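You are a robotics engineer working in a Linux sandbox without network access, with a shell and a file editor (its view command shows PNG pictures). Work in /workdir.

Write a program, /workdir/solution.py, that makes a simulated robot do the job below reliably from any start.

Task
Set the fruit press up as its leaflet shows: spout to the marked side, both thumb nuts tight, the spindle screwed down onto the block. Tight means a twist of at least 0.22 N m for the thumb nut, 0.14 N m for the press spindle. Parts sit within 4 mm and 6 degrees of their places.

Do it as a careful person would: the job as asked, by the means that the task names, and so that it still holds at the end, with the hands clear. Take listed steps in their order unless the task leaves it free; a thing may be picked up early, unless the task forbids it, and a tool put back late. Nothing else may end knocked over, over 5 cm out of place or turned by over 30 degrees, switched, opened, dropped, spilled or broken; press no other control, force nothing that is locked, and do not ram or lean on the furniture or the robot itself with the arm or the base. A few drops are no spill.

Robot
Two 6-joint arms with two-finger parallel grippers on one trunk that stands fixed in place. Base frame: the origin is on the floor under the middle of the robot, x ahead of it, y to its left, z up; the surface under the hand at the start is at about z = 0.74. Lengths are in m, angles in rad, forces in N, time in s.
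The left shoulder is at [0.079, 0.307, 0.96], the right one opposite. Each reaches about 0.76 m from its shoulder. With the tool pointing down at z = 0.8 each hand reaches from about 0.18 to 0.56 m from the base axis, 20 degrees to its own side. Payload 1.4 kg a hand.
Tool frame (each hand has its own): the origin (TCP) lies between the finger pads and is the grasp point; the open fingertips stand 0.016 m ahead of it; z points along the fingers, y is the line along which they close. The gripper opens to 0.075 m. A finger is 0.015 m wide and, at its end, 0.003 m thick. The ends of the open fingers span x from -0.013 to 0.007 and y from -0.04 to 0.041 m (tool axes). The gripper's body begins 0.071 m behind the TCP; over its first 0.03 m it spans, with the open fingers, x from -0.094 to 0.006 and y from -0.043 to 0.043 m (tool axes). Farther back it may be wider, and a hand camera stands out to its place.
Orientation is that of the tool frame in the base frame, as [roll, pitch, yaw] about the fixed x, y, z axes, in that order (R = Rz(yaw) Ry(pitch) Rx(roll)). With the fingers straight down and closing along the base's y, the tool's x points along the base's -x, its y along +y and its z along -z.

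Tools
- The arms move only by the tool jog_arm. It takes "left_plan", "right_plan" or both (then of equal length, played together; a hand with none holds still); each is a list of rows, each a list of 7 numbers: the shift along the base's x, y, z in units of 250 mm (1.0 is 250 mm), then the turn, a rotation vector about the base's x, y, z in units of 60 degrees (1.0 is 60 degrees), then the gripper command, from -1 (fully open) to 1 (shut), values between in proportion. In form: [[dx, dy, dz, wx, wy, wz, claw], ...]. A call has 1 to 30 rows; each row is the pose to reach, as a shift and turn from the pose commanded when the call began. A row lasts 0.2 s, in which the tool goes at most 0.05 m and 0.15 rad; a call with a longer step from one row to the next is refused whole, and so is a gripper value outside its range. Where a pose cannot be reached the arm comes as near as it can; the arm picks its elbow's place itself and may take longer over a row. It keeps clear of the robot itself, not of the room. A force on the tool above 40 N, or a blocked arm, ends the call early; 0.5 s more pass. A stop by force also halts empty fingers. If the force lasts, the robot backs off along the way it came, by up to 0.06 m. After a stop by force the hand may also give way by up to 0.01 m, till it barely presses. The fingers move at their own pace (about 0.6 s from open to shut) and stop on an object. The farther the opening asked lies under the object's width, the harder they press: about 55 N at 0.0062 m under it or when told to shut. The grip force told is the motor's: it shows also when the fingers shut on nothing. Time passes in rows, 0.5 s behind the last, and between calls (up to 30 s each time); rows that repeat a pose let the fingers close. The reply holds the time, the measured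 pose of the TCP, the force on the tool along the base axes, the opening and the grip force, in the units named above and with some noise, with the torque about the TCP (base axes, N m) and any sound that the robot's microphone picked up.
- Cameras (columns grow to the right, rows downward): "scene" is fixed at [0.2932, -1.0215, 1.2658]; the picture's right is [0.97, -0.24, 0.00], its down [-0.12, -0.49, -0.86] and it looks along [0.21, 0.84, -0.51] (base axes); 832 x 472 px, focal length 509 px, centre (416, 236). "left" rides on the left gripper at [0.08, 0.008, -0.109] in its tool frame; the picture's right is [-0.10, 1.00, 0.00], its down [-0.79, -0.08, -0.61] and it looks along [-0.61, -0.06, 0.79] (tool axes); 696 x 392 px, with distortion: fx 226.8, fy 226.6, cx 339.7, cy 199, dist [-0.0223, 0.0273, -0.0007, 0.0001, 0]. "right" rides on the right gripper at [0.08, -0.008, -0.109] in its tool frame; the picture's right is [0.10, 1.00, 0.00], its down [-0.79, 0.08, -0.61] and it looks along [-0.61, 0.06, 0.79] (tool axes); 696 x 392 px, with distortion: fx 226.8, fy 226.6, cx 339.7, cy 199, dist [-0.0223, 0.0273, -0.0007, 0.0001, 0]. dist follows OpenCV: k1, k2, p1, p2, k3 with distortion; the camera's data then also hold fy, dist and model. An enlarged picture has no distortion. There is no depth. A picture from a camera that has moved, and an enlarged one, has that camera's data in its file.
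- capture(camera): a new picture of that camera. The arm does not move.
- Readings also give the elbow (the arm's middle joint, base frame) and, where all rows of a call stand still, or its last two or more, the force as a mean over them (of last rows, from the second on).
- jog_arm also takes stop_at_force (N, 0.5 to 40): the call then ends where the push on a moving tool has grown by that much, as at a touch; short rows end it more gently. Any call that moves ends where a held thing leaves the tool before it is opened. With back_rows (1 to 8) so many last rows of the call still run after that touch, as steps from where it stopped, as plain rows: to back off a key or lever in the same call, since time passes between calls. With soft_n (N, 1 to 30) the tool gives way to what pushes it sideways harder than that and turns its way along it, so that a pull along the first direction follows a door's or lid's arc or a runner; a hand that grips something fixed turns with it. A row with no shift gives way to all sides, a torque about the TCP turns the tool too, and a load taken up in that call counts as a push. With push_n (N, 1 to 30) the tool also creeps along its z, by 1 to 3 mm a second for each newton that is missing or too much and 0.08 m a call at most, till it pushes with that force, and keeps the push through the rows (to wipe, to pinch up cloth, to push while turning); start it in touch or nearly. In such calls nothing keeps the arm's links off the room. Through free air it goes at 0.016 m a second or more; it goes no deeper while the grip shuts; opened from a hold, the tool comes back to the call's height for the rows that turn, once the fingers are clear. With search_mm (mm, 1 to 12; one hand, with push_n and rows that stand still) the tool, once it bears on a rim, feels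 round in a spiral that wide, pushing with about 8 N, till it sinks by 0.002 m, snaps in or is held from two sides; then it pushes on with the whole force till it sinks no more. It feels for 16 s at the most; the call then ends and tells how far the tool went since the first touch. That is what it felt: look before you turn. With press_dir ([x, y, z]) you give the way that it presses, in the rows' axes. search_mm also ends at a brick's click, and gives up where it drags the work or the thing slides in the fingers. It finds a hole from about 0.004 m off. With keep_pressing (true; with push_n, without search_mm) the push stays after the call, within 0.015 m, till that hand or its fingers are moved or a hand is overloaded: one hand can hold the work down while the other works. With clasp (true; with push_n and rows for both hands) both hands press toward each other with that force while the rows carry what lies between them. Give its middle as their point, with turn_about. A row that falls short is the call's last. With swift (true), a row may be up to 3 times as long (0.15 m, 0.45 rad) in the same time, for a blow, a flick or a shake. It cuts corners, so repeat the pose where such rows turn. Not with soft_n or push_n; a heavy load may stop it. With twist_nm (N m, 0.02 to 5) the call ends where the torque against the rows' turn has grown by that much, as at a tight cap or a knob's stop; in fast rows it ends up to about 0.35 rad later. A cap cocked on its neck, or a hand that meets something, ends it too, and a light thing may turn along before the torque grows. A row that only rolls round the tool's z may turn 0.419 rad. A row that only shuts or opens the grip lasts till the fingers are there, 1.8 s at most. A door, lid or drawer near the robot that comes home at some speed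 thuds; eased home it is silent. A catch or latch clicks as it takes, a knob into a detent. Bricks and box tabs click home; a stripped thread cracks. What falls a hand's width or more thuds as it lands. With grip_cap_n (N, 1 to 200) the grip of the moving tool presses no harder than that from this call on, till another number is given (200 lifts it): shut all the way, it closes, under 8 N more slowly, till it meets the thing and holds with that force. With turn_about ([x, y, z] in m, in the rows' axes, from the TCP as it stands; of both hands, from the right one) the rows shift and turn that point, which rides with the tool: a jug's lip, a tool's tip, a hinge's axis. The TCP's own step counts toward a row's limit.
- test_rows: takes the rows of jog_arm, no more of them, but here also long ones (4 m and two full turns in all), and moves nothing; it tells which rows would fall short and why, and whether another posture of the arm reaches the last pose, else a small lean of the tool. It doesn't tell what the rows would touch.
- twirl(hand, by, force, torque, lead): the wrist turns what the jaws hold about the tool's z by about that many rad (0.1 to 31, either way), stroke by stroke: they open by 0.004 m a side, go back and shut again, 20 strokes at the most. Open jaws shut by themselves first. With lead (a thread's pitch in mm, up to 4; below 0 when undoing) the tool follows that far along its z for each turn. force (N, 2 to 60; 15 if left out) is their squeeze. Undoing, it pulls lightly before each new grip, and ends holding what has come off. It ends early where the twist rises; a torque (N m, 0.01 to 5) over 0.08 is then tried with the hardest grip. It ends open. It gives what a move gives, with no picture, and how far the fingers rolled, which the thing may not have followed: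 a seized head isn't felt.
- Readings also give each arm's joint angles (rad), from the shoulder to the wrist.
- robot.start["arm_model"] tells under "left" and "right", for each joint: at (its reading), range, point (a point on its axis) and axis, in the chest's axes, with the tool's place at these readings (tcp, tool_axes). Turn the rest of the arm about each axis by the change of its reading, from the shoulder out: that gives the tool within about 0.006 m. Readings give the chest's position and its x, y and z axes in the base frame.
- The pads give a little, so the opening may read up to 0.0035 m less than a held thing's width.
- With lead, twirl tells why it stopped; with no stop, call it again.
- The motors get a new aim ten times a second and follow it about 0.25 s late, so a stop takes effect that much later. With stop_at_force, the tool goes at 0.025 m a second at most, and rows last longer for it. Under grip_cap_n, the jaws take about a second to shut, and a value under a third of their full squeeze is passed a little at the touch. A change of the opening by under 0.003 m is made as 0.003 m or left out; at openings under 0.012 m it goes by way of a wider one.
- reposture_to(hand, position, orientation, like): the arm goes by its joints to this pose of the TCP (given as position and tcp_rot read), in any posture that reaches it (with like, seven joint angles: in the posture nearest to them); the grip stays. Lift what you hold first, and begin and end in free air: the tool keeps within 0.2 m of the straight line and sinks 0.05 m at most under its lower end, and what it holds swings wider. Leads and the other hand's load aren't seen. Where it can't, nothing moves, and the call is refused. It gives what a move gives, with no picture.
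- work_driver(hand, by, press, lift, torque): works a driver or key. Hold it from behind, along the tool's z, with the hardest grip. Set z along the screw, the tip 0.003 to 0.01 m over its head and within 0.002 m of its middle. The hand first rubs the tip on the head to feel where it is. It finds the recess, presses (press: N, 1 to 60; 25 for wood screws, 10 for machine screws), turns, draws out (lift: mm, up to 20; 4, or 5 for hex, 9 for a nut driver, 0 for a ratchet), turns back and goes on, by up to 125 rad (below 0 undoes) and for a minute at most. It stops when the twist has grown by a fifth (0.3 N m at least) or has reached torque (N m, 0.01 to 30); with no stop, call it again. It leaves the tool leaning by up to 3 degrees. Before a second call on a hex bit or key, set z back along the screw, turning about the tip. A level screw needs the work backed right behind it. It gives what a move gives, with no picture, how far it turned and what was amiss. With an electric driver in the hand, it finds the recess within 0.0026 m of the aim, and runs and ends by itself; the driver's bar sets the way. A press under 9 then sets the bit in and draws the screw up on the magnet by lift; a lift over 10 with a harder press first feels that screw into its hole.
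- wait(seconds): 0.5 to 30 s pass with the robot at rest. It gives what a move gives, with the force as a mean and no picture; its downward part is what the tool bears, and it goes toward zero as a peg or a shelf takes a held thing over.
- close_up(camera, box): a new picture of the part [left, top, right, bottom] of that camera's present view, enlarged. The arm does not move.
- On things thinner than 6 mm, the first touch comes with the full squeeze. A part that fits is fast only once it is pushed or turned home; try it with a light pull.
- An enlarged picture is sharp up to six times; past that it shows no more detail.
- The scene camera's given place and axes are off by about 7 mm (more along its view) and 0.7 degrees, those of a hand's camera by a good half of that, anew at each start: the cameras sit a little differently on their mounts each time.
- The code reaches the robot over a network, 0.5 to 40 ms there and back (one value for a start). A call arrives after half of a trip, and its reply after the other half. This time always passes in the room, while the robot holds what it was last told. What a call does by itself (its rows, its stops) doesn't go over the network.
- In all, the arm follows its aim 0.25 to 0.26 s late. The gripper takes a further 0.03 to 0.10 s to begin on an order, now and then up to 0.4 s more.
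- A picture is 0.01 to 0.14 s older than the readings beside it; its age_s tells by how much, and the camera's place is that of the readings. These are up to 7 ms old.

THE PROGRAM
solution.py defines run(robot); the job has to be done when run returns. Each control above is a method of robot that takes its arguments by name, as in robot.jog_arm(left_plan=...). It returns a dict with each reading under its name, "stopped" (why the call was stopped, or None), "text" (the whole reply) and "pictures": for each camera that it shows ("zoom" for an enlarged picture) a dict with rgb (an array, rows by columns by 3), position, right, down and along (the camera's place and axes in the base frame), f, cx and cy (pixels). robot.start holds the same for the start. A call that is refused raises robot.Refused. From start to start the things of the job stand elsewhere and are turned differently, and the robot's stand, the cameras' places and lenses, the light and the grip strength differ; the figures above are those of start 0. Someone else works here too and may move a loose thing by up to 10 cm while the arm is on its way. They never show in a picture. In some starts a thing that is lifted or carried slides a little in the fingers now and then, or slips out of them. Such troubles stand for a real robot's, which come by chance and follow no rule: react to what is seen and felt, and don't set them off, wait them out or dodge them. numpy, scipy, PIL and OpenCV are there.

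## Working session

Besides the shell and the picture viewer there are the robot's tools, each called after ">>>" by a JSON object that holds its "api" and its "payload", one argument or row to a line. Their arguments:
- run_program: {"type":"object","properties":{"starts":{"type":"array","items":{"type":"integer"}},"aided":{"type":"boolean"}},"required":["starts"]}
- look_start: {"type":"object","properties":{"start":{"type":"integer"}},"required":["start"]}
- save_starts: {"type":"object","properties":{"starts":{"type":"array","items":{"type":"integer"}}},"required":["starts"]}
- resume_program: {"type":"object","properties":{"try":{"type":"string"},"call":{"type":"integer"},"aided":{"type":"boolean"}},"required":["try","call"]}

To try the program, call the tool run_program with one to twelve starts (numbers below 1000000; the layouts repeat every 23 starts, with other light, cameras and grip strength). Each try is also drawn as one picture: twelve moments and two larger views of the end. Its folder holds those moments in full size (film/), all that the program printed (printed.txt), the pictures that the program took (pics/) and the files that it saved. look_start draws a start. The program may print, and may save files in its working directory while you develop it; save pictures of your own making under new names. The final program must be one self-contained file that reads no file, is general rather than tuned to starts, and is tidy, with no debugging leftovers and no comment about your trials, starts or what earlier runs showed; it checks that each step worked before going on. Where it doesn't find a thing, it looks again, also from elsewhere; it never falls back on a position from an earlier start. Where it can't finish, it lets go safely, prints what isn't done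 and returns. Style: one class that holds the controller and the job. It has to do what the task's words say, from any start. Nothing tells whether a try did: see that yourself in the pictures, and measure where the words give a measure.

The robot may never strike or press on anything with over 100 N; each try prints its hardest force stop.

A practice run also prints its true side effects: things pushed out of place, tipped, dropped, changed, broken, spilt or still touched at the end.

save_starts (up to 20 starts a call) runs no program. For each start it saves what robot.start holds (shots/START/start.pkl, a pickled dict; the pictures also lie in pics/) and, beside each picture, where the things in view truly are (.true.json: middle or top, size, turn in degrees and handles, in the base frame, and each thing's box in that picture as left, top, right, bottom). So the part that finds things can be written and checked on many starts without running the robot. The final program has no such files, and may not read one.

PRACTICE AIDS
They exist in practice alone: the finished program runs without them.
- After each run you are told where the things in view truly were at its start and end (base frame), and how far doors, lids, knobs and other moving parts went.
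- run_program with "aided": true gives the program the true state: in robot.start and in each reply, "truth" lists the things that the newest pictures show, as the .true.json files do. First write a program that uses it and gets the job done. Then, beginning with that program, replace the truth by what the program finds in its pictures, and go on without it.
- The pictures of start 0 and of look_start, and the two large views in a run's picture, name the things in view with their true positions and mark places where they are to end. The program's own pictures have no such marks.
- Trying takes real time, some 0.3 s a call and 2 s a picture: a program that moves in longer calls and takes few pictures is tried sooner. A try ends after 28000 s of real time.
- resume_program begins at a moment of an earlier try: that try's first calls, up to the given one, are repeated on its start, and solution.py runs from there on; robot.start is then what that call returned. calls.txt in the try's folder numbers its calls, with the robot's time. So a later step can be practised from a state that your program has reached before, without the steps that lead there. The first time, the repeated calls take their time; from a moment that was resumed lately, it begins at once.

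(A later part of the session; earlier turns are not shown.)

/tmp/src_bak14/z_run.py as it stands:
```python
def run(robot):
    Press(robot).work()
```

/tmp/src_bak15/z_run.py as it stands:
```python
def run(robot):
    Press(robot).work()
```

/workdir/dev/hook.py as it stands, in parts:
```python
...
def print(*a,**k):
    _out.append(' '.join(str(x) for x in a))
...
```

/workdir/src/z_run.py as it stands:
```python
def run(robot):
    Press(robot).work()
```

View /workdir/runs/044_start20/film.png

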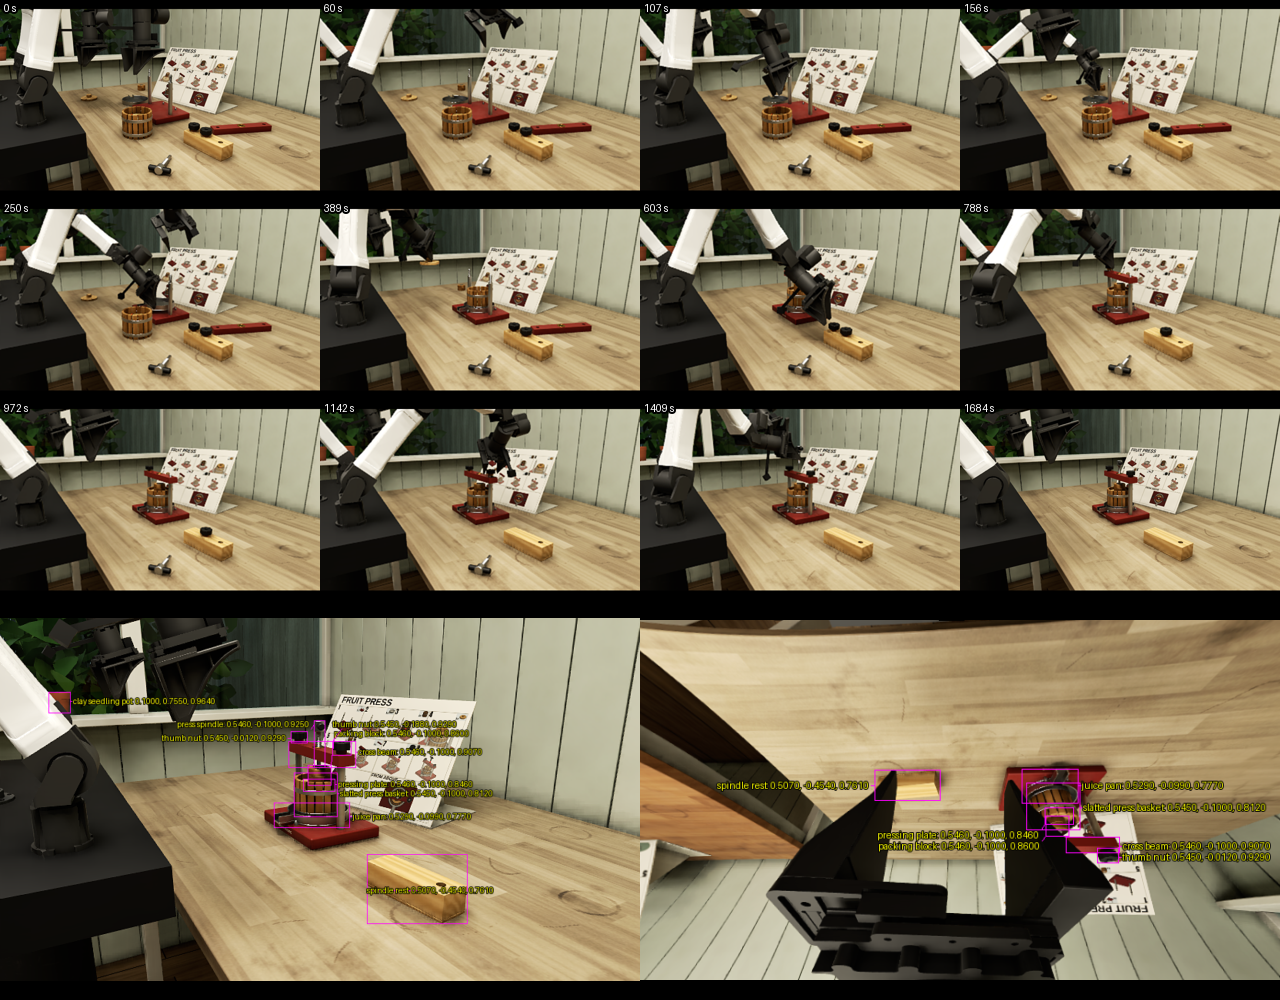

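View /tmp/ends.png

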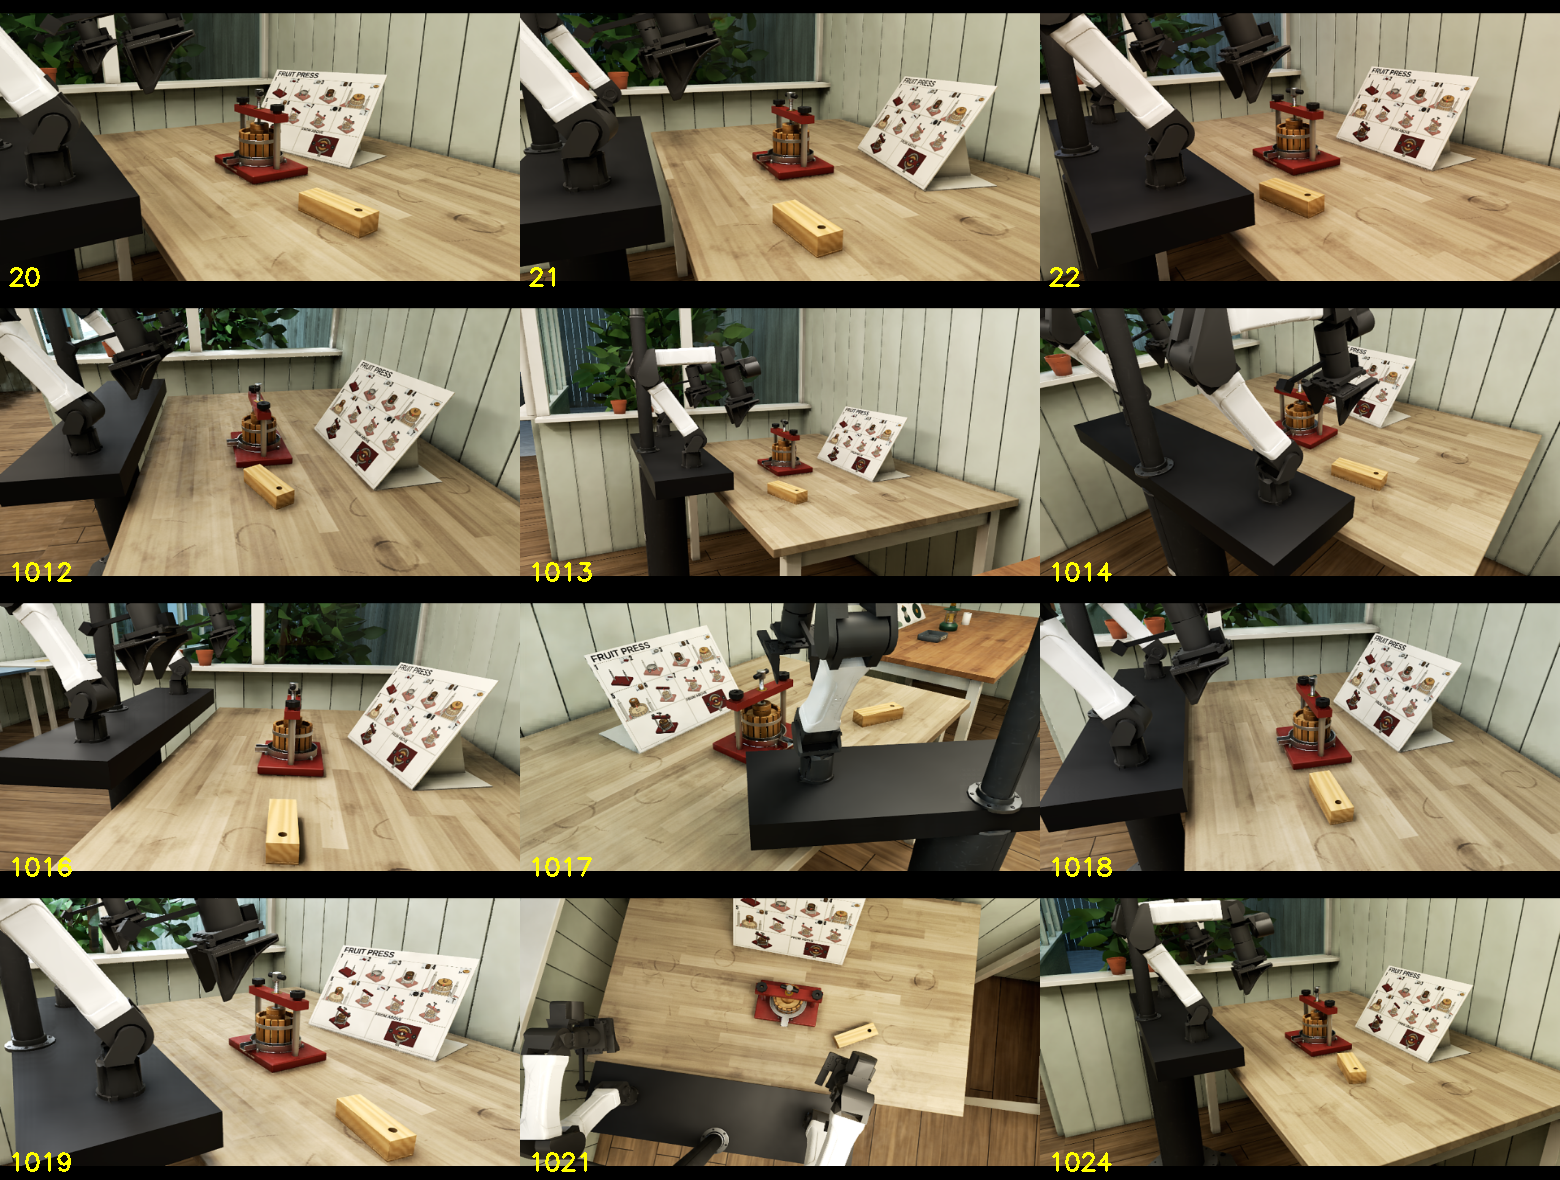

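```bash
cd /workdir; ls runs | tail -30; cmp solution.py runs/044_start20/solution.py && echo same; wc -l solution.py; python3 -c "import ast;ast.parse(open('solution.py').read());print('ok')"; grep -n -i -E "truth|open\(|pickle|imwrite|\.save" solution.py
```

```text
040_start152
040_start155
040_start157
041_start157
042_start155
042_start157
043_start155
043_start157
043_start164
043_start169
043_start171
043_start176
043_start177
043_start178
043_start179
043_start180
043_start201
043_start203
044_start1012
044_start1013
044_start1014
044_start1016
044_start1017
044_start1018
044_start1019
044_start1021
044_start1024
044_start20
044_start21
044_start22
same
1982 solution.py
ok
```

>>> {"api": "run_program", "payload": {
  "starts": [1015,1020,1022,1023,1025,1026,1027,1028,1029,1030,1031],
  "aided": false
}}

```text
start 1015: the program ran to its end; ended at 1684 s after 1130 calls; force stops 0; side effects: none; picture: runs/045_start1015/film.png
truly, at the start (base frame, m): juice pan middle [0.295, 0.297, 0.751], turned 125.0 degrees; slatted press basket middle [0.572, -0.16, 0.782], turned -126.0 degrees; pressing plate middle [0.453, 0.484, 0.754], turned -131.0 degrees; packing block middle [0.704, 0.29, 0.756], turned 38.0 degrees; cross beam middle [0.603, -0.337, 0.751], turned 173.0 degrees; thumb nut middle [0.346, -0.253, 0.793], turned -75.0 degrees; thumb nut middle [0.359, -0.302, 0.793], turned -75.0 degrees; press spindle middle [0.252, -0.03, 0.748], turned -115.0 degrees; spindle rest middle [0.36, -0.306, 0.761], turned -75.0 degrees; press frame middle [0.495, 0.05, 0.833], turned -90.0 degrees
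truly, at the end (base frame, m): juice pan middle [0.479, 0.049, 0.777], turned -90.0 degrees; slatted press basket middle [0.496, 0.049, 0.812], turned -113.0 degrees; pressing plate middle [0.495, 0.05, 0.846], turned -149.0 degrees; packing block middle [0.494, 0.05, 0.86], turned 19.0 degrees; cross beam middle [0.494, 0.051, 0.907], turned -90.0 degrees; thumb nut middle [0.495, 0.138, 0.929], turned 38.0 degrees; thumb nut middle [0.495, -0.038, 0.929], turned -98.0 degrees; press spindle middle [0.494, 0.051, 0.925], turned 105.0 degrees; spindle rest middle [0.36, -0.306, 0.761], turned -75.0 degrees
Trying again: the pan is not where it was
Trying again: there is no way for the pan
The press is set up.

start 1020: the program ran to its end; ended at 1577 s after 1071 calls; force stops 0; side effects: none; picture: runs/045_start1020/film.png
truly, at the start (base frame, m): juice pan middle [0.475, 0.018, 0.751], turned -35.0 degrees; slatted press basket middle [0.297, -0.26, 0.782], turned 83.0 degrees; pressing plate middle [0.477, 0.22, 0.754], turned -2.0 degrees; packing block middle [0.624, -0.11, 0.756], turned 50.0 degrees; cross beam middle [0.552, -0.547, 0.751], turned 93.0 degrees; thumb nut middle [0.455, -0.615, 0.793], turned -88.0 degrees; thumb nut middle [0.457, -0.665, 0.793], turned -88.0 degrees; press spindle middle [0.43, -0.423, 0.748], turned -124.0 degrees; press frame middle [0.495, -0.25, 0.833], turned -90.0 degrees; clay seedling pot middle [0.05, 0.605, 0.964], turned 0.0 degrees
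truly, at the end (base frame, m): juice pan middle [0.48, -0.25, 0.777], turned -89.0 degrees; slatted press basket middle [0.498, -0.251, 0.812], turned -34.0 degrees; pressing plate middle [0.496, -0.251, 0.846], turned -70.0 degrees; packing block middle [0.495, -0.251, 0.86], turned 33.0 degrees; cross beam middle [0.495, -0.25, 0.907], turned -90.0 degrees; thumb nut middle [0.495, -0.162, 0.929], turned 49.0 degrees; thumb nut middle [0.495, -0.338, 0.929], turned 50.0 degrees; press spindle middle [0.495, -0.25, 0.925], turned 58.0 degrees; clay seedling pot middle [0.05, 0.605, 0.964], turned 0.0 degrees; press frame middle [0.495, -0.25, 0.833], turned -90.0 degrees
Trying again: the plate is not where it was
The press is set up.

start 1022: the program ran to its end; ended at 1759 s after 1208 calls; force stops 0; side effects: none; picture: runs/045_start1022/film.png
truly, at the start (base frame, m): juice pan middle [0.541, 0.076, 0.751], turned 2.0 degrees; slatted press basket middle [0.276, -0.263, 0.782], turned 148.0 degrees; pressing plate middle [0.474, 0.251, 0.754], turned 99.0 degrees; packing block middle [0.378, 0.053, 0.756], turned 78.0 degrees; cross beam middle [0.582, -0.466, 0.751], turned -112.0 degrees; thumb nut middle [0.412, -0.455, 0.793], turned -105.0 degrees; thumb nut middle [0.399, -0.503, 0.793], turned -105.0 degrees; press spindle middle [0.372, -0.601, 0.748], turned 82.0 degrees; press frame middle [0.495, -0.15, 0.833], turned -90.0 degrees; spindle rest middle [0.398, -0.508, 0.761], turned -105.0 degrees; clay seedling pot middle [0.05, 0.705, 0.964], turned 0.0 degrees
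truly, at the end (base frame, m): juice pan middle [0.478, -0.15, 0.777], turned -90.0 degrees; slatted press basket middle [0.494, -0.15, 0.812], turned -14.0 degrees; pressing plate middle [0.494, -0.149, 0.846], turned 108.0 degrees; packing block middle [0.494, -0.148, 0.86], turned 44.0 degrees; cross beam middle [0.495, -0.15, 0.907], turned 90.0 degrees; thumb nut middle [0.495, -0.062, 0.929], turned 95.0 degrees; thumb nut middle [0.495, -0.238, 0.929], turned 35.0 degrees; press spindle middle [0.495, -0.15, 0.925], turned 59.0 degrees; spindle rest middle [0.397, -0.508, 0.761], turned -106.0 degrees; press frame middle [0.495, -0.15, 0.833], turned -90.0 degrees
The press is set up.

start 1023: the program ran to its end; ended at 1667 s after 1190 calls; force stops 0; side effects: none; picture: runs/045_start1023/film.png
truly, at the start (base frame, m): juice pan middle [0.382, 0.234, 0.751], turned -95.0 degrees; slatted press basket middle [0.541, -0.252, 0.782], turned -94.0 degrees; pressing plate middle [0.392, 0.401, 0.754], turned -109.0 degrees; packing block middle [0.586, 0.307, 0.756], turned -178.0 degrees; cross beam middle [0.337, -0.287, 0.751], turned 107.0 degrees; thumb nut middle [0.427, -0.337, 0.793], turned -88.0 degrees; thumb nut middle [0.428, -0.387, 0.793], turned -88.0 degrees; press spindle middle [0.537, -0.377, 0.748], turned 107.0 degrees; press frame middle [0.495, 0.0, 0.833], turned -90.0 degrees; spindle rest middle [0.429, -0.392, 0.761], turned -88.0 degrees
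truly, at the end (base frame, m): juice pan middle [0.478, 0.001, 0.777], turned -89.0 degrees; slatted press basket middle [0.495, 0.0, 0.812], turned -38.0 degrees; pressing plate middle [0.494, 0.002, 0.846], turned 146.0 degrees; packing block middle [0.494, 0.003, 0.86], turned 173.0 degrees; cross beam middle [0.494, -0.001, 0.907], turned -90.0 degrees; thumb nut middle [0.495, 0.088, 0.929], turned 104.0 degrees; thumb nut middle [0.495, -0.088, 0.929], turned 1.0 degrees; press spindle middle [0.494, -0.001, 0.925], turned 102.0 degrees; spindle rest middle [0.429, -0.392, 0.761], turned -88.0 degrees
Trying again: stopped in row 6 (left hand): the held thing left the tool; the commanded pose is now the measured one
Trying again: stopped in row 6 (right hand): the held thing left the tool; the commanded pose is now the measured one
Trying again: stopped in row 4 (right hand): the held thing left the tool; the commanded pose is now the measured one
Trying again: stopped in row 6 (right hand): the held thing left the tool; the commanded pose is now the measured one
The press is set up.

start 1025: the program ran to its end; ended at 1547 s after 1044 calls; force stops 0; side effects: none; picture: runs/045_start1025/film.png
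truly, at the start (base frame, m): juice pan middle [0.457, 0.167, 0.751], turned -82.0 degrees; slatted press basket middle [0.616, -0.316, 0.782], turned -14.0 degrees; pressing plate middle [0.453, 0.353, 0.754], turned 28.0 degrees; packing block middle [0.674, 0.124, 0.756], turned -26.0 degrees; cross beam middle [0.618, -0.533, 0.751], turned -87.0 degrees; thumb nut middle [0.374, -0.3, 0.793], turned -71.0 degrees; thumb nut middle [0.391, -0.347, 0.793], turned -71.0 degrees; press spindle middle [0.506, -0.329, 0.748], turned 82.0 degrees; spindle rest middle [0.392, -0.352, 0.761], turned -71.0 degrees; clay seedling pot middle [0.05, 0.755, 0.964], turned 0.0 degrees
truly, at the end (base frame, m): juice pan middle [0.478, -0.1, 0.777], turned -90.0 degrees; slatted press basket middle [0.494, -0.099, 0.812], turned 11.0 degrees; pressing plate middle [0.495, -0.1, 0.846], turned 28.0 degrees; packing block middle [0.495, -0.1, 0.86], turned -33.0 degrees; cross beam middle [0.496, -0.099, 0.907], turned 90.0 degrees; thumb nut middle [0.495, -0.012, 0.929], turned 112.0 degrees; thumb nut middle [0.495, -0.188, 0.929], turned 91.0 degrees; press spindle middle [0.496, -0.099, 0.925], turned 90.0 degrees; spindle rest middle [0.392, -0.352, 0.761], turned -71.0 degrees
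The press is set up.

start 1026: the program ran to its end; ended at 1600 s after 1141 calls; force stops 0; side effects: none; picture: runs/045_start1026/film.png
truly, at the start (base frame, m): juice pan middle [0.48, 0.215, 0.751], turned 20.0 degrees; slatted press basket middle [0.246, -0.236, 0.782], turned -101.0 degrees; pressing plate middle [0.401, 0.387, 0.754], turned -93.0 degrees; packing block middle [0.669, 0.071, 0.756], turned 76.0 degrees; cross beam middle [0.578, -0.302, 0.751], turned 115.0 degrees; thumb nut middle [0.378, -0.355, 0.793], turned -84.0 degrees; thumb nut middle [0.383, -0.404, 0.793], turned -84.0 degrees; press spindle middle [0.587, -0.495, 0.748], turned 163.0 degrees; spindle rest middle [0.384, -0.409, 0.761], turned -84.0 degrees; press frame middle [0.495, -0.05, 0.833], turned -90.0 degrees
truly, at the end (base frame, m): juice pan middle [0.479, -0.051, 0.777], turned -90.0 degrees; slatted press basket middle [0.496, -0.05, 0.812], turned 113.0 degrees; pressing plate middle [0.495, -0.05, 0.846], turned 155.0 degrees; packing block middle [0.494, -0.05, 0.86], turned 75.0 degrees; cross beam middle [0.495, -0.051, 0.907], turned -90.0 degrees; thumb nut middle [0.495, 0.038, 0.929], turned 126.0 degrees; thumb nut middle [0.495, -0.138, 0.929], turned 97.0 degrees; press spindle middle [0.495, -0.051, 0.925], turned 86.0 degrees; spindle rest middle [0.384, -0.409, 0.761], turned -84.0 degrees
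Trying again: stopped in row 9 (right hand): the held thing left the tool; the commanded pose is now the measured one
The press is set up.

start 1027: the program ran to its end; ended at 1584 s after 1101 calls; force stops 0; side effects: none; picture: runs/045_start1027/film.png
truly, at the start (base frame, m): juice pan middle [0.502, 0.141, 0.751], turned 3.0 degrees; slatted press basket middle [0.287, -0.231, 0.782], turned -172.0 degrees; pressing plate middle [0.349, 0.236, 0.754], turned -162.0 degrees; packing block middle [0.633, 0.206, 0.756], turned 161.0 degrees; cross beam middle [0.657, -0.474, 0.751], turned -92.0 degrees; thumb nut middle [0.371, -0.401, 0.793], turned -63.0 degrees; thumb nut middle [0.394, -0.446, 0.793], turned -63.0 degrees; press spindle middle [0.519, -0.539, 0.748], turned 147.0 degrees; spindle rest middle [0.396, -0.45, 0.761], turned -63.0 degrees; press frame middle [0.495, -0.1, 0.833], turned -90.0 degrees
truly, at the end (base frame, m): juice pan middle [0.478, -0.1, 0.777], turned -90.0 degrees; slatted press basket middle [0.495, -0.1, 0.812], turned -102.0 degrees; pressing plate middle [0.495, -0.1, 0.846], turned 133.0 degrees; packing block middle [0.495, -0.1, 0.86], turned 151.0 degrees; cross beam middle [0.494, -0.1, 0.907], turned 90.0 degrees; thumb nut middle [0.495, -0.012, 0.929], turned 155.0 degrees; thumb nut middle [0.495, -0.188, 0.929], turned 128.0 degrees; press spindle middle [0.494, -0.1, 0.925], turned 78.0 degrees; spindle rest middle [0.396, -0.45, 0.761], turned -63.0 degrees; press frame middle [0.495, -0.1, 0.833], turned -90.0 degrees
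The press is set up.

start 1028: the program ran to its end; ended at 734 s after 631 calls; force stops 0; side effects: none; picture: runs/045_start1028/film.png
truly, at the start (base frame, m): juice pan middle [0.425, 0.205, 0.751], turned -89.0 degrees; slatted press basket middle [0.495, -0.198, 0.782], turned -85.0 degrees; pressing plate middle [0.282, 0.375, 0.754], turned -29.0 degrees; packing block middle [0.511, 0.434, 0.756], turned 114.0 degrees; cross beam middle [0.642, -0.358, 0.751], turned -4.0 degrees; thumb nut middle [0.365, -0.279, 0.793], turned -108.0 degrees; thumb nut middle [0.349, -0.327, 0.793], turned -108.0 degrees; press spindle middle [0.604, -0.18, 0.748], turned -180.0 degrees; spindle rest middle [0.348, -0.331, 0.761], turned -108.0 degrees; press frame middle [0.495, 0.0, 0.833], turned -90.0 degrees
truly, at the end (base frame, m): juice pan middle [0.474, 0.003, 0.777], turned -89.0 degrees; slatted press basket middle [0.491, 0.003, 0.812], turned -96.0 degrees; pressing plate middle [0.489, 0.005, 0.846], turned -146.0 degrees; packing block middle [0.489, 0.004, 0.86], turned 53.0 degrees; cross beam middle [0.677, 0.003, 0.751], turned 93.0 degrees; thumb nut middle [0.365, -0.279, 0.793], turned -108.0 degrees; thumb nut middle [0.349, -0.327, 0.793], turned -108.0 degrees; press spindle middle [0.604, -0.18, 0.748], turned -180.0 degrees; spindle rest middle [0.348, -0.331, 0.761], turned -108.0 degrees
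Trying again: something holds the right hand up
Trying again: stopped in row 3 (right hand): the arm was blocked; the commanded pose is now the measured one
Trying again: something holds the right hand up
Trying again: something holds the right hand up
Trying again: something holds the right hand up
Trying again: stopped in row 4 (right hand): the arm was blocked; the commanded pose is now the measured one
Trying again: the beam is not where it was
Giving up: no hand can reach the beam. Not done: beam, nut 1, nut 2, spindle.

start 1029: the program ran to its end; ended at 2225 s after 1611 calls; force stops 0; side effects: none; picture: runs/045_start1029/film.png
truly, at the start (base frame, m): juice pan middle [0.466, 0.184, 0.751], turned -69.0 degrees; slatted press basket middle [0.492, -0.249, 0.782], turned 173.0 degrees; pressing plate middle [0.359, 0.359, 0.754], turned -123.0 degrees; packing block middle [0.611, 0.34, 0.756], turned -110.0 degrees; cross beam middle [0.648, -0.385, 0.751], turned -99.0 degrees; thumb nut middle [0.424, -0.381, 0.793], turned -115.0 degrees; thumb nut middle [0.403, -0.426, 0.793], turned -115.0 degrees; press spindle middle [0.565, -0.443, 0.748], turned -33.0 degrees; spindle rest middle [0.401, -0.431, 0.761], turned -115.0 degrees; press frame middle [0.545, -0.05, 0.833], turned -90.0 degrees
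truly, at the end (base frame, m): juice pan middle [0.51, -0.053, 0.777], turned -80.0 degrees; slatted press basket middle [0.526, -0.049, 0.812], turned -175.0 degrees; pressing plate middle [0.526, -0.05, 0.846], turned -105.0 degrees; packing block middle [0.525, -0.05, 0.86], turned -122.0 degrees; cross beam middle [0.526, -0.048, 0.907], turned -81.0 degrees; thumb nut middle [0.541, -0.136, 0.929], turned 41.0 degrees; thumb nut middle [0.513, 0.038, 0.929], turned -5.0 degrees; press spindle middle [0.526, -0.048, 0.925], turned 89.0 degrees; spindle rest middle [0.401, -0.431, 0.761], turned -115.0 degrees
Trying again: the block is not where it was
Trying again: the spindle doesn't go in
Trying again: the spindle is not in its seat
Trying again: the fingers missed the spindle
The press is set up.

start 1030: the program ran to its end; ended at 1524 s after 1048 calls; force stops 0; side effects: none; picture: runs/045_start1030/film.png
truly, at the start (base frame, m): juice pan middle [0.56, 0.172, 0.751], turned -179.0 degrees; slatted press basket middle [0.431, -0.258, 0.782], turned -102.0 degrees; pressing plate middle [0.414, 0.285, 0.754], turned -76.0 degrees; packing block middle [0.544, 0.298, 0.756], turned -90.0 degrees; cross beam middle [0.644, -0.367, 0.751], turned 170.0 degrees; thumb nut middle [0.435, -0.36, 0.793], turned -84.0 degrees; thumb nut middle [0.44, -0.41, 0.793], turned -84.0 degrees; press spindle middle [0.404, -0.559, 0.748], turned -120.0 degrees; spindle rest middle [0.44, -0.415, 0.761], turned -84.0 degrees; press frame middle [0.495, -0.05, 0.833], turned -90.0 degrees
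truly, at the end (base frame, m): juice pan middle [0.48, -0.05, 0.777], turned -91.0 degrees; slatted press basket middle [0.496, -0.049, 0.812], turned -111.0 degrees; pressing plate middle [0.496, -0.049, 0.846], turned -58.0 degrees; packing block middle [0.495, -0.048, 0.86], turned -137.0 degrees; cross beam middle [0.495, -0.051, 0.907], turned -91.0 degrees; thumb nut middle [0.495, -0.138, 0.929], turned -2.0 degrees; thumb nut middle [0.495, 0.038, 0.929], turned 22.0 degrees; press spindle middle [0.495, -0.051, 0.925], turned 55.0 degrees; spindle rest middle [0.44, -0.415, 0.761], turned -84.0 degrees
The press is set up.

start 1031: the program ran to its end; ended at 1660 s after 1160 calls; force stops 0; side effects: none; picture: runs/045_start1031/film.png
truly, at the start (base frame, m): juice pan middle [0.514, 0.3, 0.751], turned -63.0 degrees; slatted press basket middle [0.667, -0.15, 0.782], turned -179.0 degrees; pressing plate middle [0.5, 0.531, 0.754], turned -180.0 degrees; packing block middle [0.355, 0.08, 0.756], turned 135.0 degrees; cross beam middle [0.607, -0.339, 0.751], turned 122.0 degrees; thumb nut middle [0.474, -0.19, 0.793], turned -111.0 degrees; thumb nut middle [0.456, -0.236, 0.793], turned -111.0 degrees; press spindle middle [0.32, -0.334, 0.748], turned 113.0 degrees; spindle rest middle [0.454, -0.241, 0.761], turned -111.0 degrees; press frame middle [0.545, 0.05, 0.833], turned -90.0 degrees
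truly, at the end (base frame, m): juice pan middle [0.512, 0.045, 0.777], turned -99.0 degrees; slatted press basket middle [0.528, 0.043, 0.812], turned 171.0 degrees; pressing plate middle [0.528, 0.044, 0.846], turned 104.0 degrees; packing block middle [0.528, 0.044, 0.86], turned -161.0 degrees; cross beam middle [0.528, 0.043, 0.907], turned -100.0 degrees; thumb nut middle [0.513, -0.044, 0.929], turned -30.0 degrees; thumb nut middle [0.542, 0.129, 0.929], turned -21.0 degrees; press spindle middle [0.528, 0.043, 0.925], turned 99.0 degrees; spindle rest middle [0.454, -0.241, 0.761], turned -111.0 degrees
Trying again: the basket can't be made out in the hand
The press is set up.
```

View /workdir/runs/045_start1028/film.png

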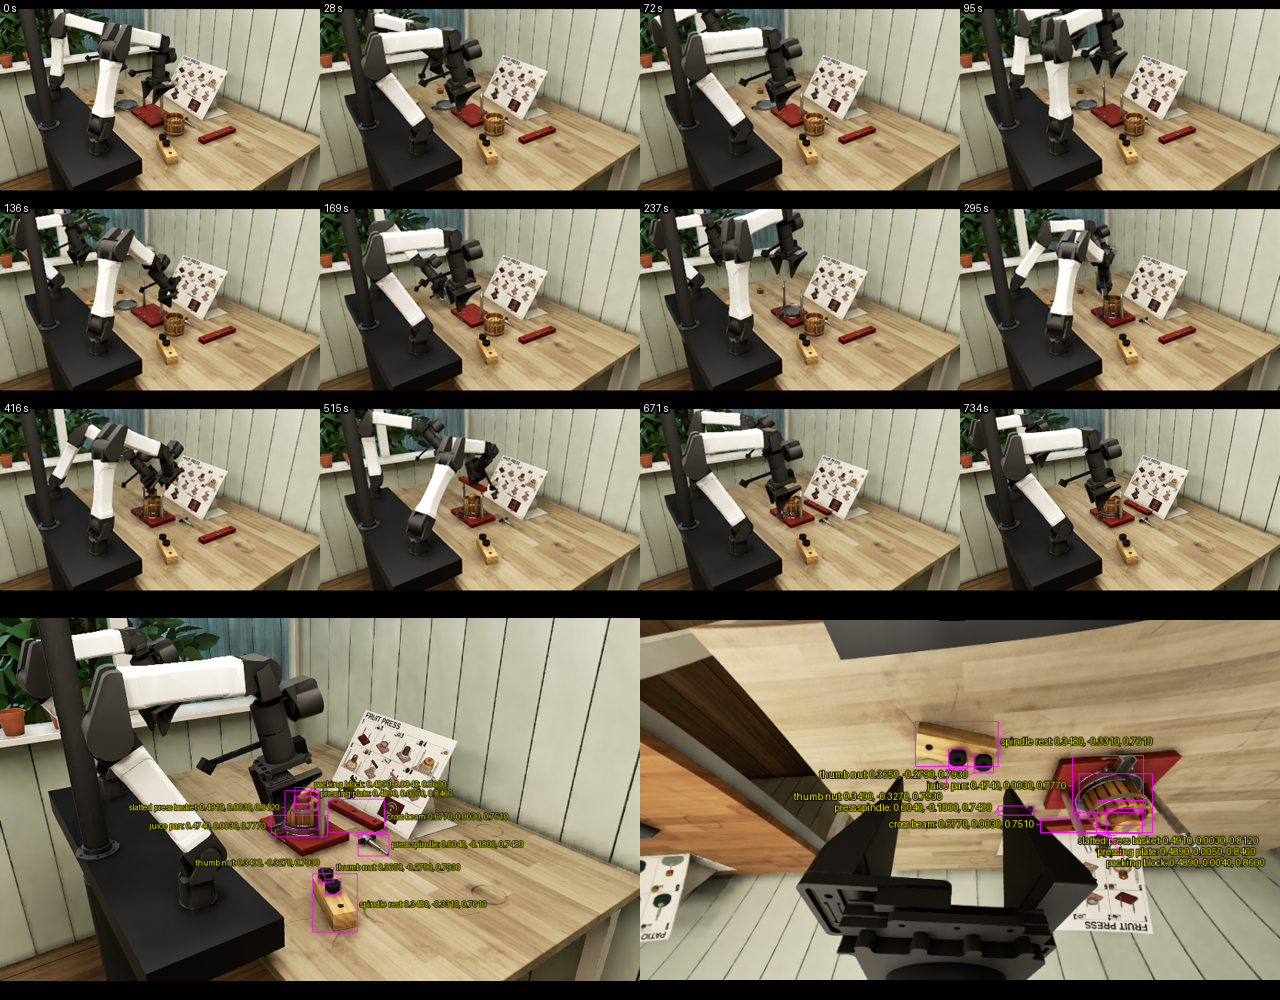

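```bash
cd /workdir; ls runs/045_start1028 runs/045_start1028/film; ls runs/045_start1028/pics | wc -l; wc -l runs/045_start1028/calls.txt; sed -n 440,640p runs/045_start1028/calls.txt | cut -c1-200; ls dev dev/src 2>/dev/null; cat dev/build.sh
```

```text
runs/045_start1028:
calls.txt
film
film.png
pics
printed.txt
solution.py

runs/045_start1028/film:
00_0s.png
01_28s.png
02_72s.png
03_95s.png
04_136s.png
05_169s.png
06_237s.png
07_295s.png
08_416s.png
09_515s.png
10_671s.png
11_734s.png
530
631 runs/045_start1028/calls.txt
440 472.6 s close_up
441 474.4 s jog_arm
442 474.4 s close_up
443 474.5 s close_up
444 474.6 s close_up
445 477.4 s jog_arm
446 481.4 s jog_arm
447 481.4 s close_up
448 482.9 s jog_arm
449 483.0 s close_up
450 484.6 s jog_arm
451 485.3 s jog_arm
452 486.0 s jog_arm
453 487.1 s jog_arm
454 488.9 s jog_arm
455 490.8 s jog_arm
456 492.4 s jog_arm
457 492.4 s close_up
458 496.3 s jog_arm
459 497.8 s jog_arm
460 498.9 s jog_arm
461 502.5 s jog_arm
462 504.0 s jog_arm
463 504.8 s jog_arm
464 506.5 s jog_arm
465 506.5 s close_up
466 506.6 s close_up
467 506.7 s close_up
468 509.8 s jog_arm
469 509.8 s close_up
470 509.9 s close_up
471 512.1 s jog_arm
472 512.9 s jog_arm
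473 514.0 s jog_arm
474 514.7 s jog_arm
475 515.5 s jog_arm
476 516.2 s jog_arm
477 517.3 s jog_arm
478 517.4 s close_up
479 517.4 s close_up
480 517.6 s close_up
481 517.7 s close_up
482 520.4 s jog_arm
483 520.4 s close_up
484 520.5 s close_up
485 521.4 s jog_arm
486 522.2 s jog_arm
487 522.9 s jog_arm
488 523.7 s jog_arm
489 524.4 s jog_arm
490 525.1 s jog_arm
491 525.9 s jog_arm
492 527.0 s jog_arm
493 528.1 s jog_arm
494 529.2 s jog_arm
495 530.6 s jog_arm
496 531.9 s jog_arm
497 533.2 s jog_arm
498 534.4 s jog_arm
499 535.5 s jog_arm
500 536.6 s jog_arm
501 537.9 s jog_arm
502 539.0 s jog_arm
503 539.8 s jog_arm
504 540.9 s jog_arm
505 542.2 s jog_arm
506 543.6 s jog_arm
507 544.9 s jog_arm
508 546.2 s jog_arm
509 547.4 s jog_arm
510 548.1 s jog_arm
511 548.8 s jog_arm
512 549.6 s jog_arm
513 550.3 s jog_arm
514 551.0 s jog_arm
515 551.9 s jog_arm
516 553.0 s jog_arm
517 554.1 s jog_arm
518 555.5 s jog_arm
519 556.8 s jog_arm
520 558.1 s jog_arm
521 558.9 s jog_arm
522 559.6 s jog_arm
523 560.4 s jog_arm
524 561.1 s jog_arm
525 561.8 s jog_arm
526 563.0 s jog_arm
527 564.2 s jog_arm
528 565.5 s jog_arm
529 566.9 s jog_arm
530 567.6 s jog_arm
531 568.3 s jog_arm
532 569.1 s jog_arm
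533 569.8 s jog_arm
534 570.5 s jog_arm
535 571.7 s jog_arm
536 572.8 s jog_arm
537 574.1 s jog_arm
538 575.5 s jog_arm
539 576.8 s jog_arm
540 578.1 s jog_arm
541 579.3 s jog_arm
542 581.2 s jog_arm
543 581.2 s close_up
544 581.3 s close_up
545 581.5 s close_up
546 581.6 s close_up
547 586.2 s jog_arm
548 586.2 s close_up
549 586.3 s close_up
550 591.4 s jog_arm
551 593.1 s jog_arm
552 593.2 s close_up
553 594.8 s jog_arm
554 594.8 s close_up
555 596.4 s jog_arm
556 597.1 s jog_arm
557 597.9 s jog_arm
558 598.6 s jog_arm
559 599.7 s jog_arm
560 601.5 s jog_arm
561 603.4 s jog_arm
562 605.1 s jog_arm
563 606.5 s jog_arm
564 606.5 s close_up
565 608.2 s jog_arm
566 609.8 s jog_arm
567 611.3 s jog_arm
568 612.4 s jog_arm
569 612.4 s close_up
570 614.6 s jog_arm
571 616.1 s jog_arm
572 617.6 s jog_arm
573 619.0 s jog_arm
574 619.0 s close_up
575 621.5 s jog_arm
576 622.5 s jog_arm
577 624.4 s jog_arm
578 625.7 s jog_arm
579 627.1 s jog_arm
580 627.1 s close_up
581 631.5 s jog_arm
582 633.6 s jog_arm
583 635.8 s jog_arm
584 637.9 s jog_arm
585 639.7 s jog_arm
586 639.8 s close_up
587 642.2 s jog_arm
588 643.5 s jog_arm
589 644.7 s jog_arm
590 647.6 s jog_arm
591 648.9 s jog_arm
592 649.7 s jog_arm
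593 651.8 s jog_arm
594 653.1 s jog_arm
595 654.3 s jog_arm
596 656.0 s jog_arm
597 658.7 s jog_arm
598 658.7 s close_up
599 660.4 s jog_arm
600 661.5 s jog_arm
601 663.5 s jog_arm
602 667.8 s jog_arm
603 671.0 s jog_arm
604 671.0 s close_up
605 674.6 s jog_arm
606 674.6 s close_up
607 678.6 s jog_arm
608 682.3 s jog_arm
609 682.4 s close_up
610 686.2 s jog_arm
611 689.4 s jog_arm
612 689.4 s close_up
613 693.0 s jog_arm
614 693.0 s close_up
615 697.3 s jog_arm
616 702.0 s jog_arm
617 702.0 s close_up
618 707.2 s jog_arm
619 710.6 s jog_arm
620 710.6 s close_up
621 710.7 s close_up
622 711.2 s close_up
623 711.7 s close_up
624 715.4 s jog_arm
625 718.4 s jog_arm
626 718.4 s close_up
627 718.5 s close_up
628 721.8 s jog_arm
629 725.9 s jog_arm
630 725.9 s close_up
631 733.8 s jog_arm
dev:
am.py
am2.py
am3.py
am4.py
build.sh
c1.py
c2.py
c3.py
c4.py
c5.py
c6.py
c7.py
cl.py
devp.py
e1.py
e10.py
e11.py
e12.py
e13.py
e14.py
e15.py
e16.py
e17.py
e18.py
e2.py
e3.py
e4.py
e5.py
e6.py
e7.py
e8.py
e9.py
el.py
el2.py
fake.py
fr.py
gb.py
gb0.pkl
gb1.pkl
gb2.py
gs.py
gs2.py
gs2b.py
gs3.py
gs4.py
hook.py
k1.py
k2.py
k3.py
k4.py
k5.py
k6.py
k7.py
kin.py
lib.py
mksnap.py
mont.py
moved.py
ms.py
mv.py
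nb.py
nb2.py
nb3.py
nb4.py
nb5.py
nt.py
nt2.py
par.sh
r1.py
r2.py
rlog.py
s1.py
s2.py
s3.py
s4.py
s5.py
shapes0.py
shapes1.py
sl.py
sub.py
t1.py
t10.py
t11.py
t12.py
t13.py
t14.py
t15.py
t16.py
t17.py
t18.py
t19.py
t2.py
t20.py
t21.py
t22.py
t23.py
t24.py
t25.py
t26.py
t27.py
t28.py
t29.py
t3.py
t30.py
t31.py
t4.py
t5.py
t6.py
t7.py
t8.py
t9.py
tfind.py
ti.py
tr.py
truth.json
vis.py
xlib.py
#!/bin/bash
# build.sh [experiment]
cd /workdir; python - "$@" <<'P'
import glob,sys,os
out=''
for f in sorted(glob.glob('src/*.py')):
    s=open(f).read().rstrip('\n')+'\n'
    if len(sys.argv)>1 and f.endswith('z_run.py'): continue
    out+=('' if not out else '\n' if s.startswith('    ') else '\n\n')+s
if len(sys.argv)==1:
    import re
    out=re.sub(r'\n    def note\(self, \*items\):\n        pass\n','',out); out=re.sub(r'(?m)^ +self\.note\(.*\n','',out)
if len(sys.argv)>1:
    out+=open('dev/hook.py').read()
    out+='SNAP=%r\n'%(open(os.environ['SNAP'],'rb').read() if os.environ.get('SNAP') else None)
    for a in sys.argv[1:]: out+=open(f'dev/{a}.py').read()
open('solution.py','w').write(out); compile(out,'s','exec'); print(out.count('\n'),'lines')
P
```

```bash
cd /workdir; wc -l src/*.py; cat dev/hook.py; cat dev/rlog.py | head -40; cat dev/mont.py
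```

```text
   219 src/a_geometry.py
    88 src/b_parts.py
   149 src/c_arm.py
   237 src/d_vision.py
   126 src/e_grips.py
   220 src/f_hands.py
   174 src/g_sight.py
   173 src/h_find.py
   454 src/i_move.py
   109 src/k_screw.py
    46 src/m_job.py
     2 src/z_run.py
  1997 total


import pickle, time, traceback
np.set_printoptions(precision=4, suppress=True, linewidth=200)
NAMES={'slatted press basket':'basket','juice pan':'pan','pressing plate':'plate','packing block':'block','cross beam':'beam','thumb nut':'nut','spindle rest':'rest','press spindle':'spindle','press frame':'frame'}
def truepose(t):
    c=np.array(t['centre'],float); Y=turn('z',np.radians(t['yaw']))
    if t['name']=='press spindle': return shift(*c)@Y@turn('x',np.radians(t['tilt']))@shift(z=-.048)
    c[2]-=t['size'][2]/2
    if t['tilt']==0: c[2]=t['foot_top_z'][0]
    return shift(*c)@Y@shift(y=.016*(t['name']=='juice pan'))
class Spy:
    def __init__(s,robot):
        s.robot=robot; s.start=robot.start; s.Refused=robot.Refused; s.log=[]; s.tag=None; s.truth=robot.start.get('truth',[]); s.n=0; s.extra=None; s.t=0
    def __getattr__(s,name):
        def f(**k):
            t=time.time(); r=getattr(s.robot,name)(**k); s.n+=1
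            e={a:b for a,b in r.items() if a!='pictures'}; e['pictures']={c:{a:b for a,b in p.items() if a!='rgb'} for c,p in r.get('pictures',{}).items()}
            s.log.append(dict(n=s.n,name=name,tag=s.tag,args=k,r=e,real=time.time()-t,extra=s.extra() if s.extra and name=='close_up' else None))
            if r.get('truth'): s.truth=r['truth']
            if 'time_s' in r: s.t=r['time_s']
            if r.get('stopped'): print(f'  [{s.n}] stopped:',r['stopped'])
            for line in r.get('text','').split('\n'):
                if name not in('close_up','capture') and not line.startswith(('left_','right_','time_s','chest','truth','left joints','right joints','stops so far','stopped in')) and line.strip(): print(f'  [{s.n}] text:',line[:300])
            return r
        return f
    def save(s): pickle.dump(s.log,open('log.pkl','wb'))
def true_places(truth):
    out={}; k=0
    for t in truth:
        n=NAMES.get(t['name'])
        if n=='nut': k+=1; n=f'nut {k}'
        if n: out[n]=truepose(t)
    return out
def mm(g): return np.round(np.r_[g[:3]*1000,np.degrees(g[3:])],1).tolist()
_print=print; _out=[]
def print(*a,**k):
    _out.append(' '.join(str(x) for x in a))
def flush(tail=0):
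    open('dev.txt','w').write('\n'.join(_out)+'\n')
    for l in (_out[-tail:] if tail else []): _print(l[:200])
import pickle,glob,json,cv2,numpy as np,os
def load(run):
    run=f'/workdir/runs/{run}'
    log=pickle.load(open(run+'/log.pkl','rb'))
    files=sorted(glob.glob(run+'/pics/*.png'),key=lambda f:int(os.path.basename(f).split('_')[0]))
    k=sum(len(l['r']['pictures']) for l in log); files=files[len(files)-k:]
    i=0; last=None
    for l in log:
        if 'left_position' in l['r']: last=l['r']
        l['read']=last
        for c,p in l['r']['pictures'].items():
            p['file']=files[i]; i+=1; l['pic']=p
    return log
import sys,cv2,numpy as np
def mont(ims,cols,out,scale=1):
    ims=[cv2.imread(i) if isinstance(i,str) else i for i in ims]
    ims=[cv2.resize(i,None,fx=scale,fy=scale,interpolation=cv2.INTER_AREA if scale<1 else cv2.INTER_CUBIC) if scale!=1 else i for i in ims]
    H=max(i.shape[0] for i in ims);W=max(i.shape[1] for i in ims); rows=-(-len(ims)//cols)
    M=np.zeros((H*rows,W*cols,3),np.uint8)
    for k,i in enumerate(ims): M[k//cols*H:k//cols*H+i.shape[0],k%cols*W:k%cols*W+i.shape[1]]=i
    cv2.imwrite(out,M)
if __name__=='__main__': mont(sys.argv[3:],int(sys.argv[1]),'/tmp/m.png',float(sys.argv[2]))
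```

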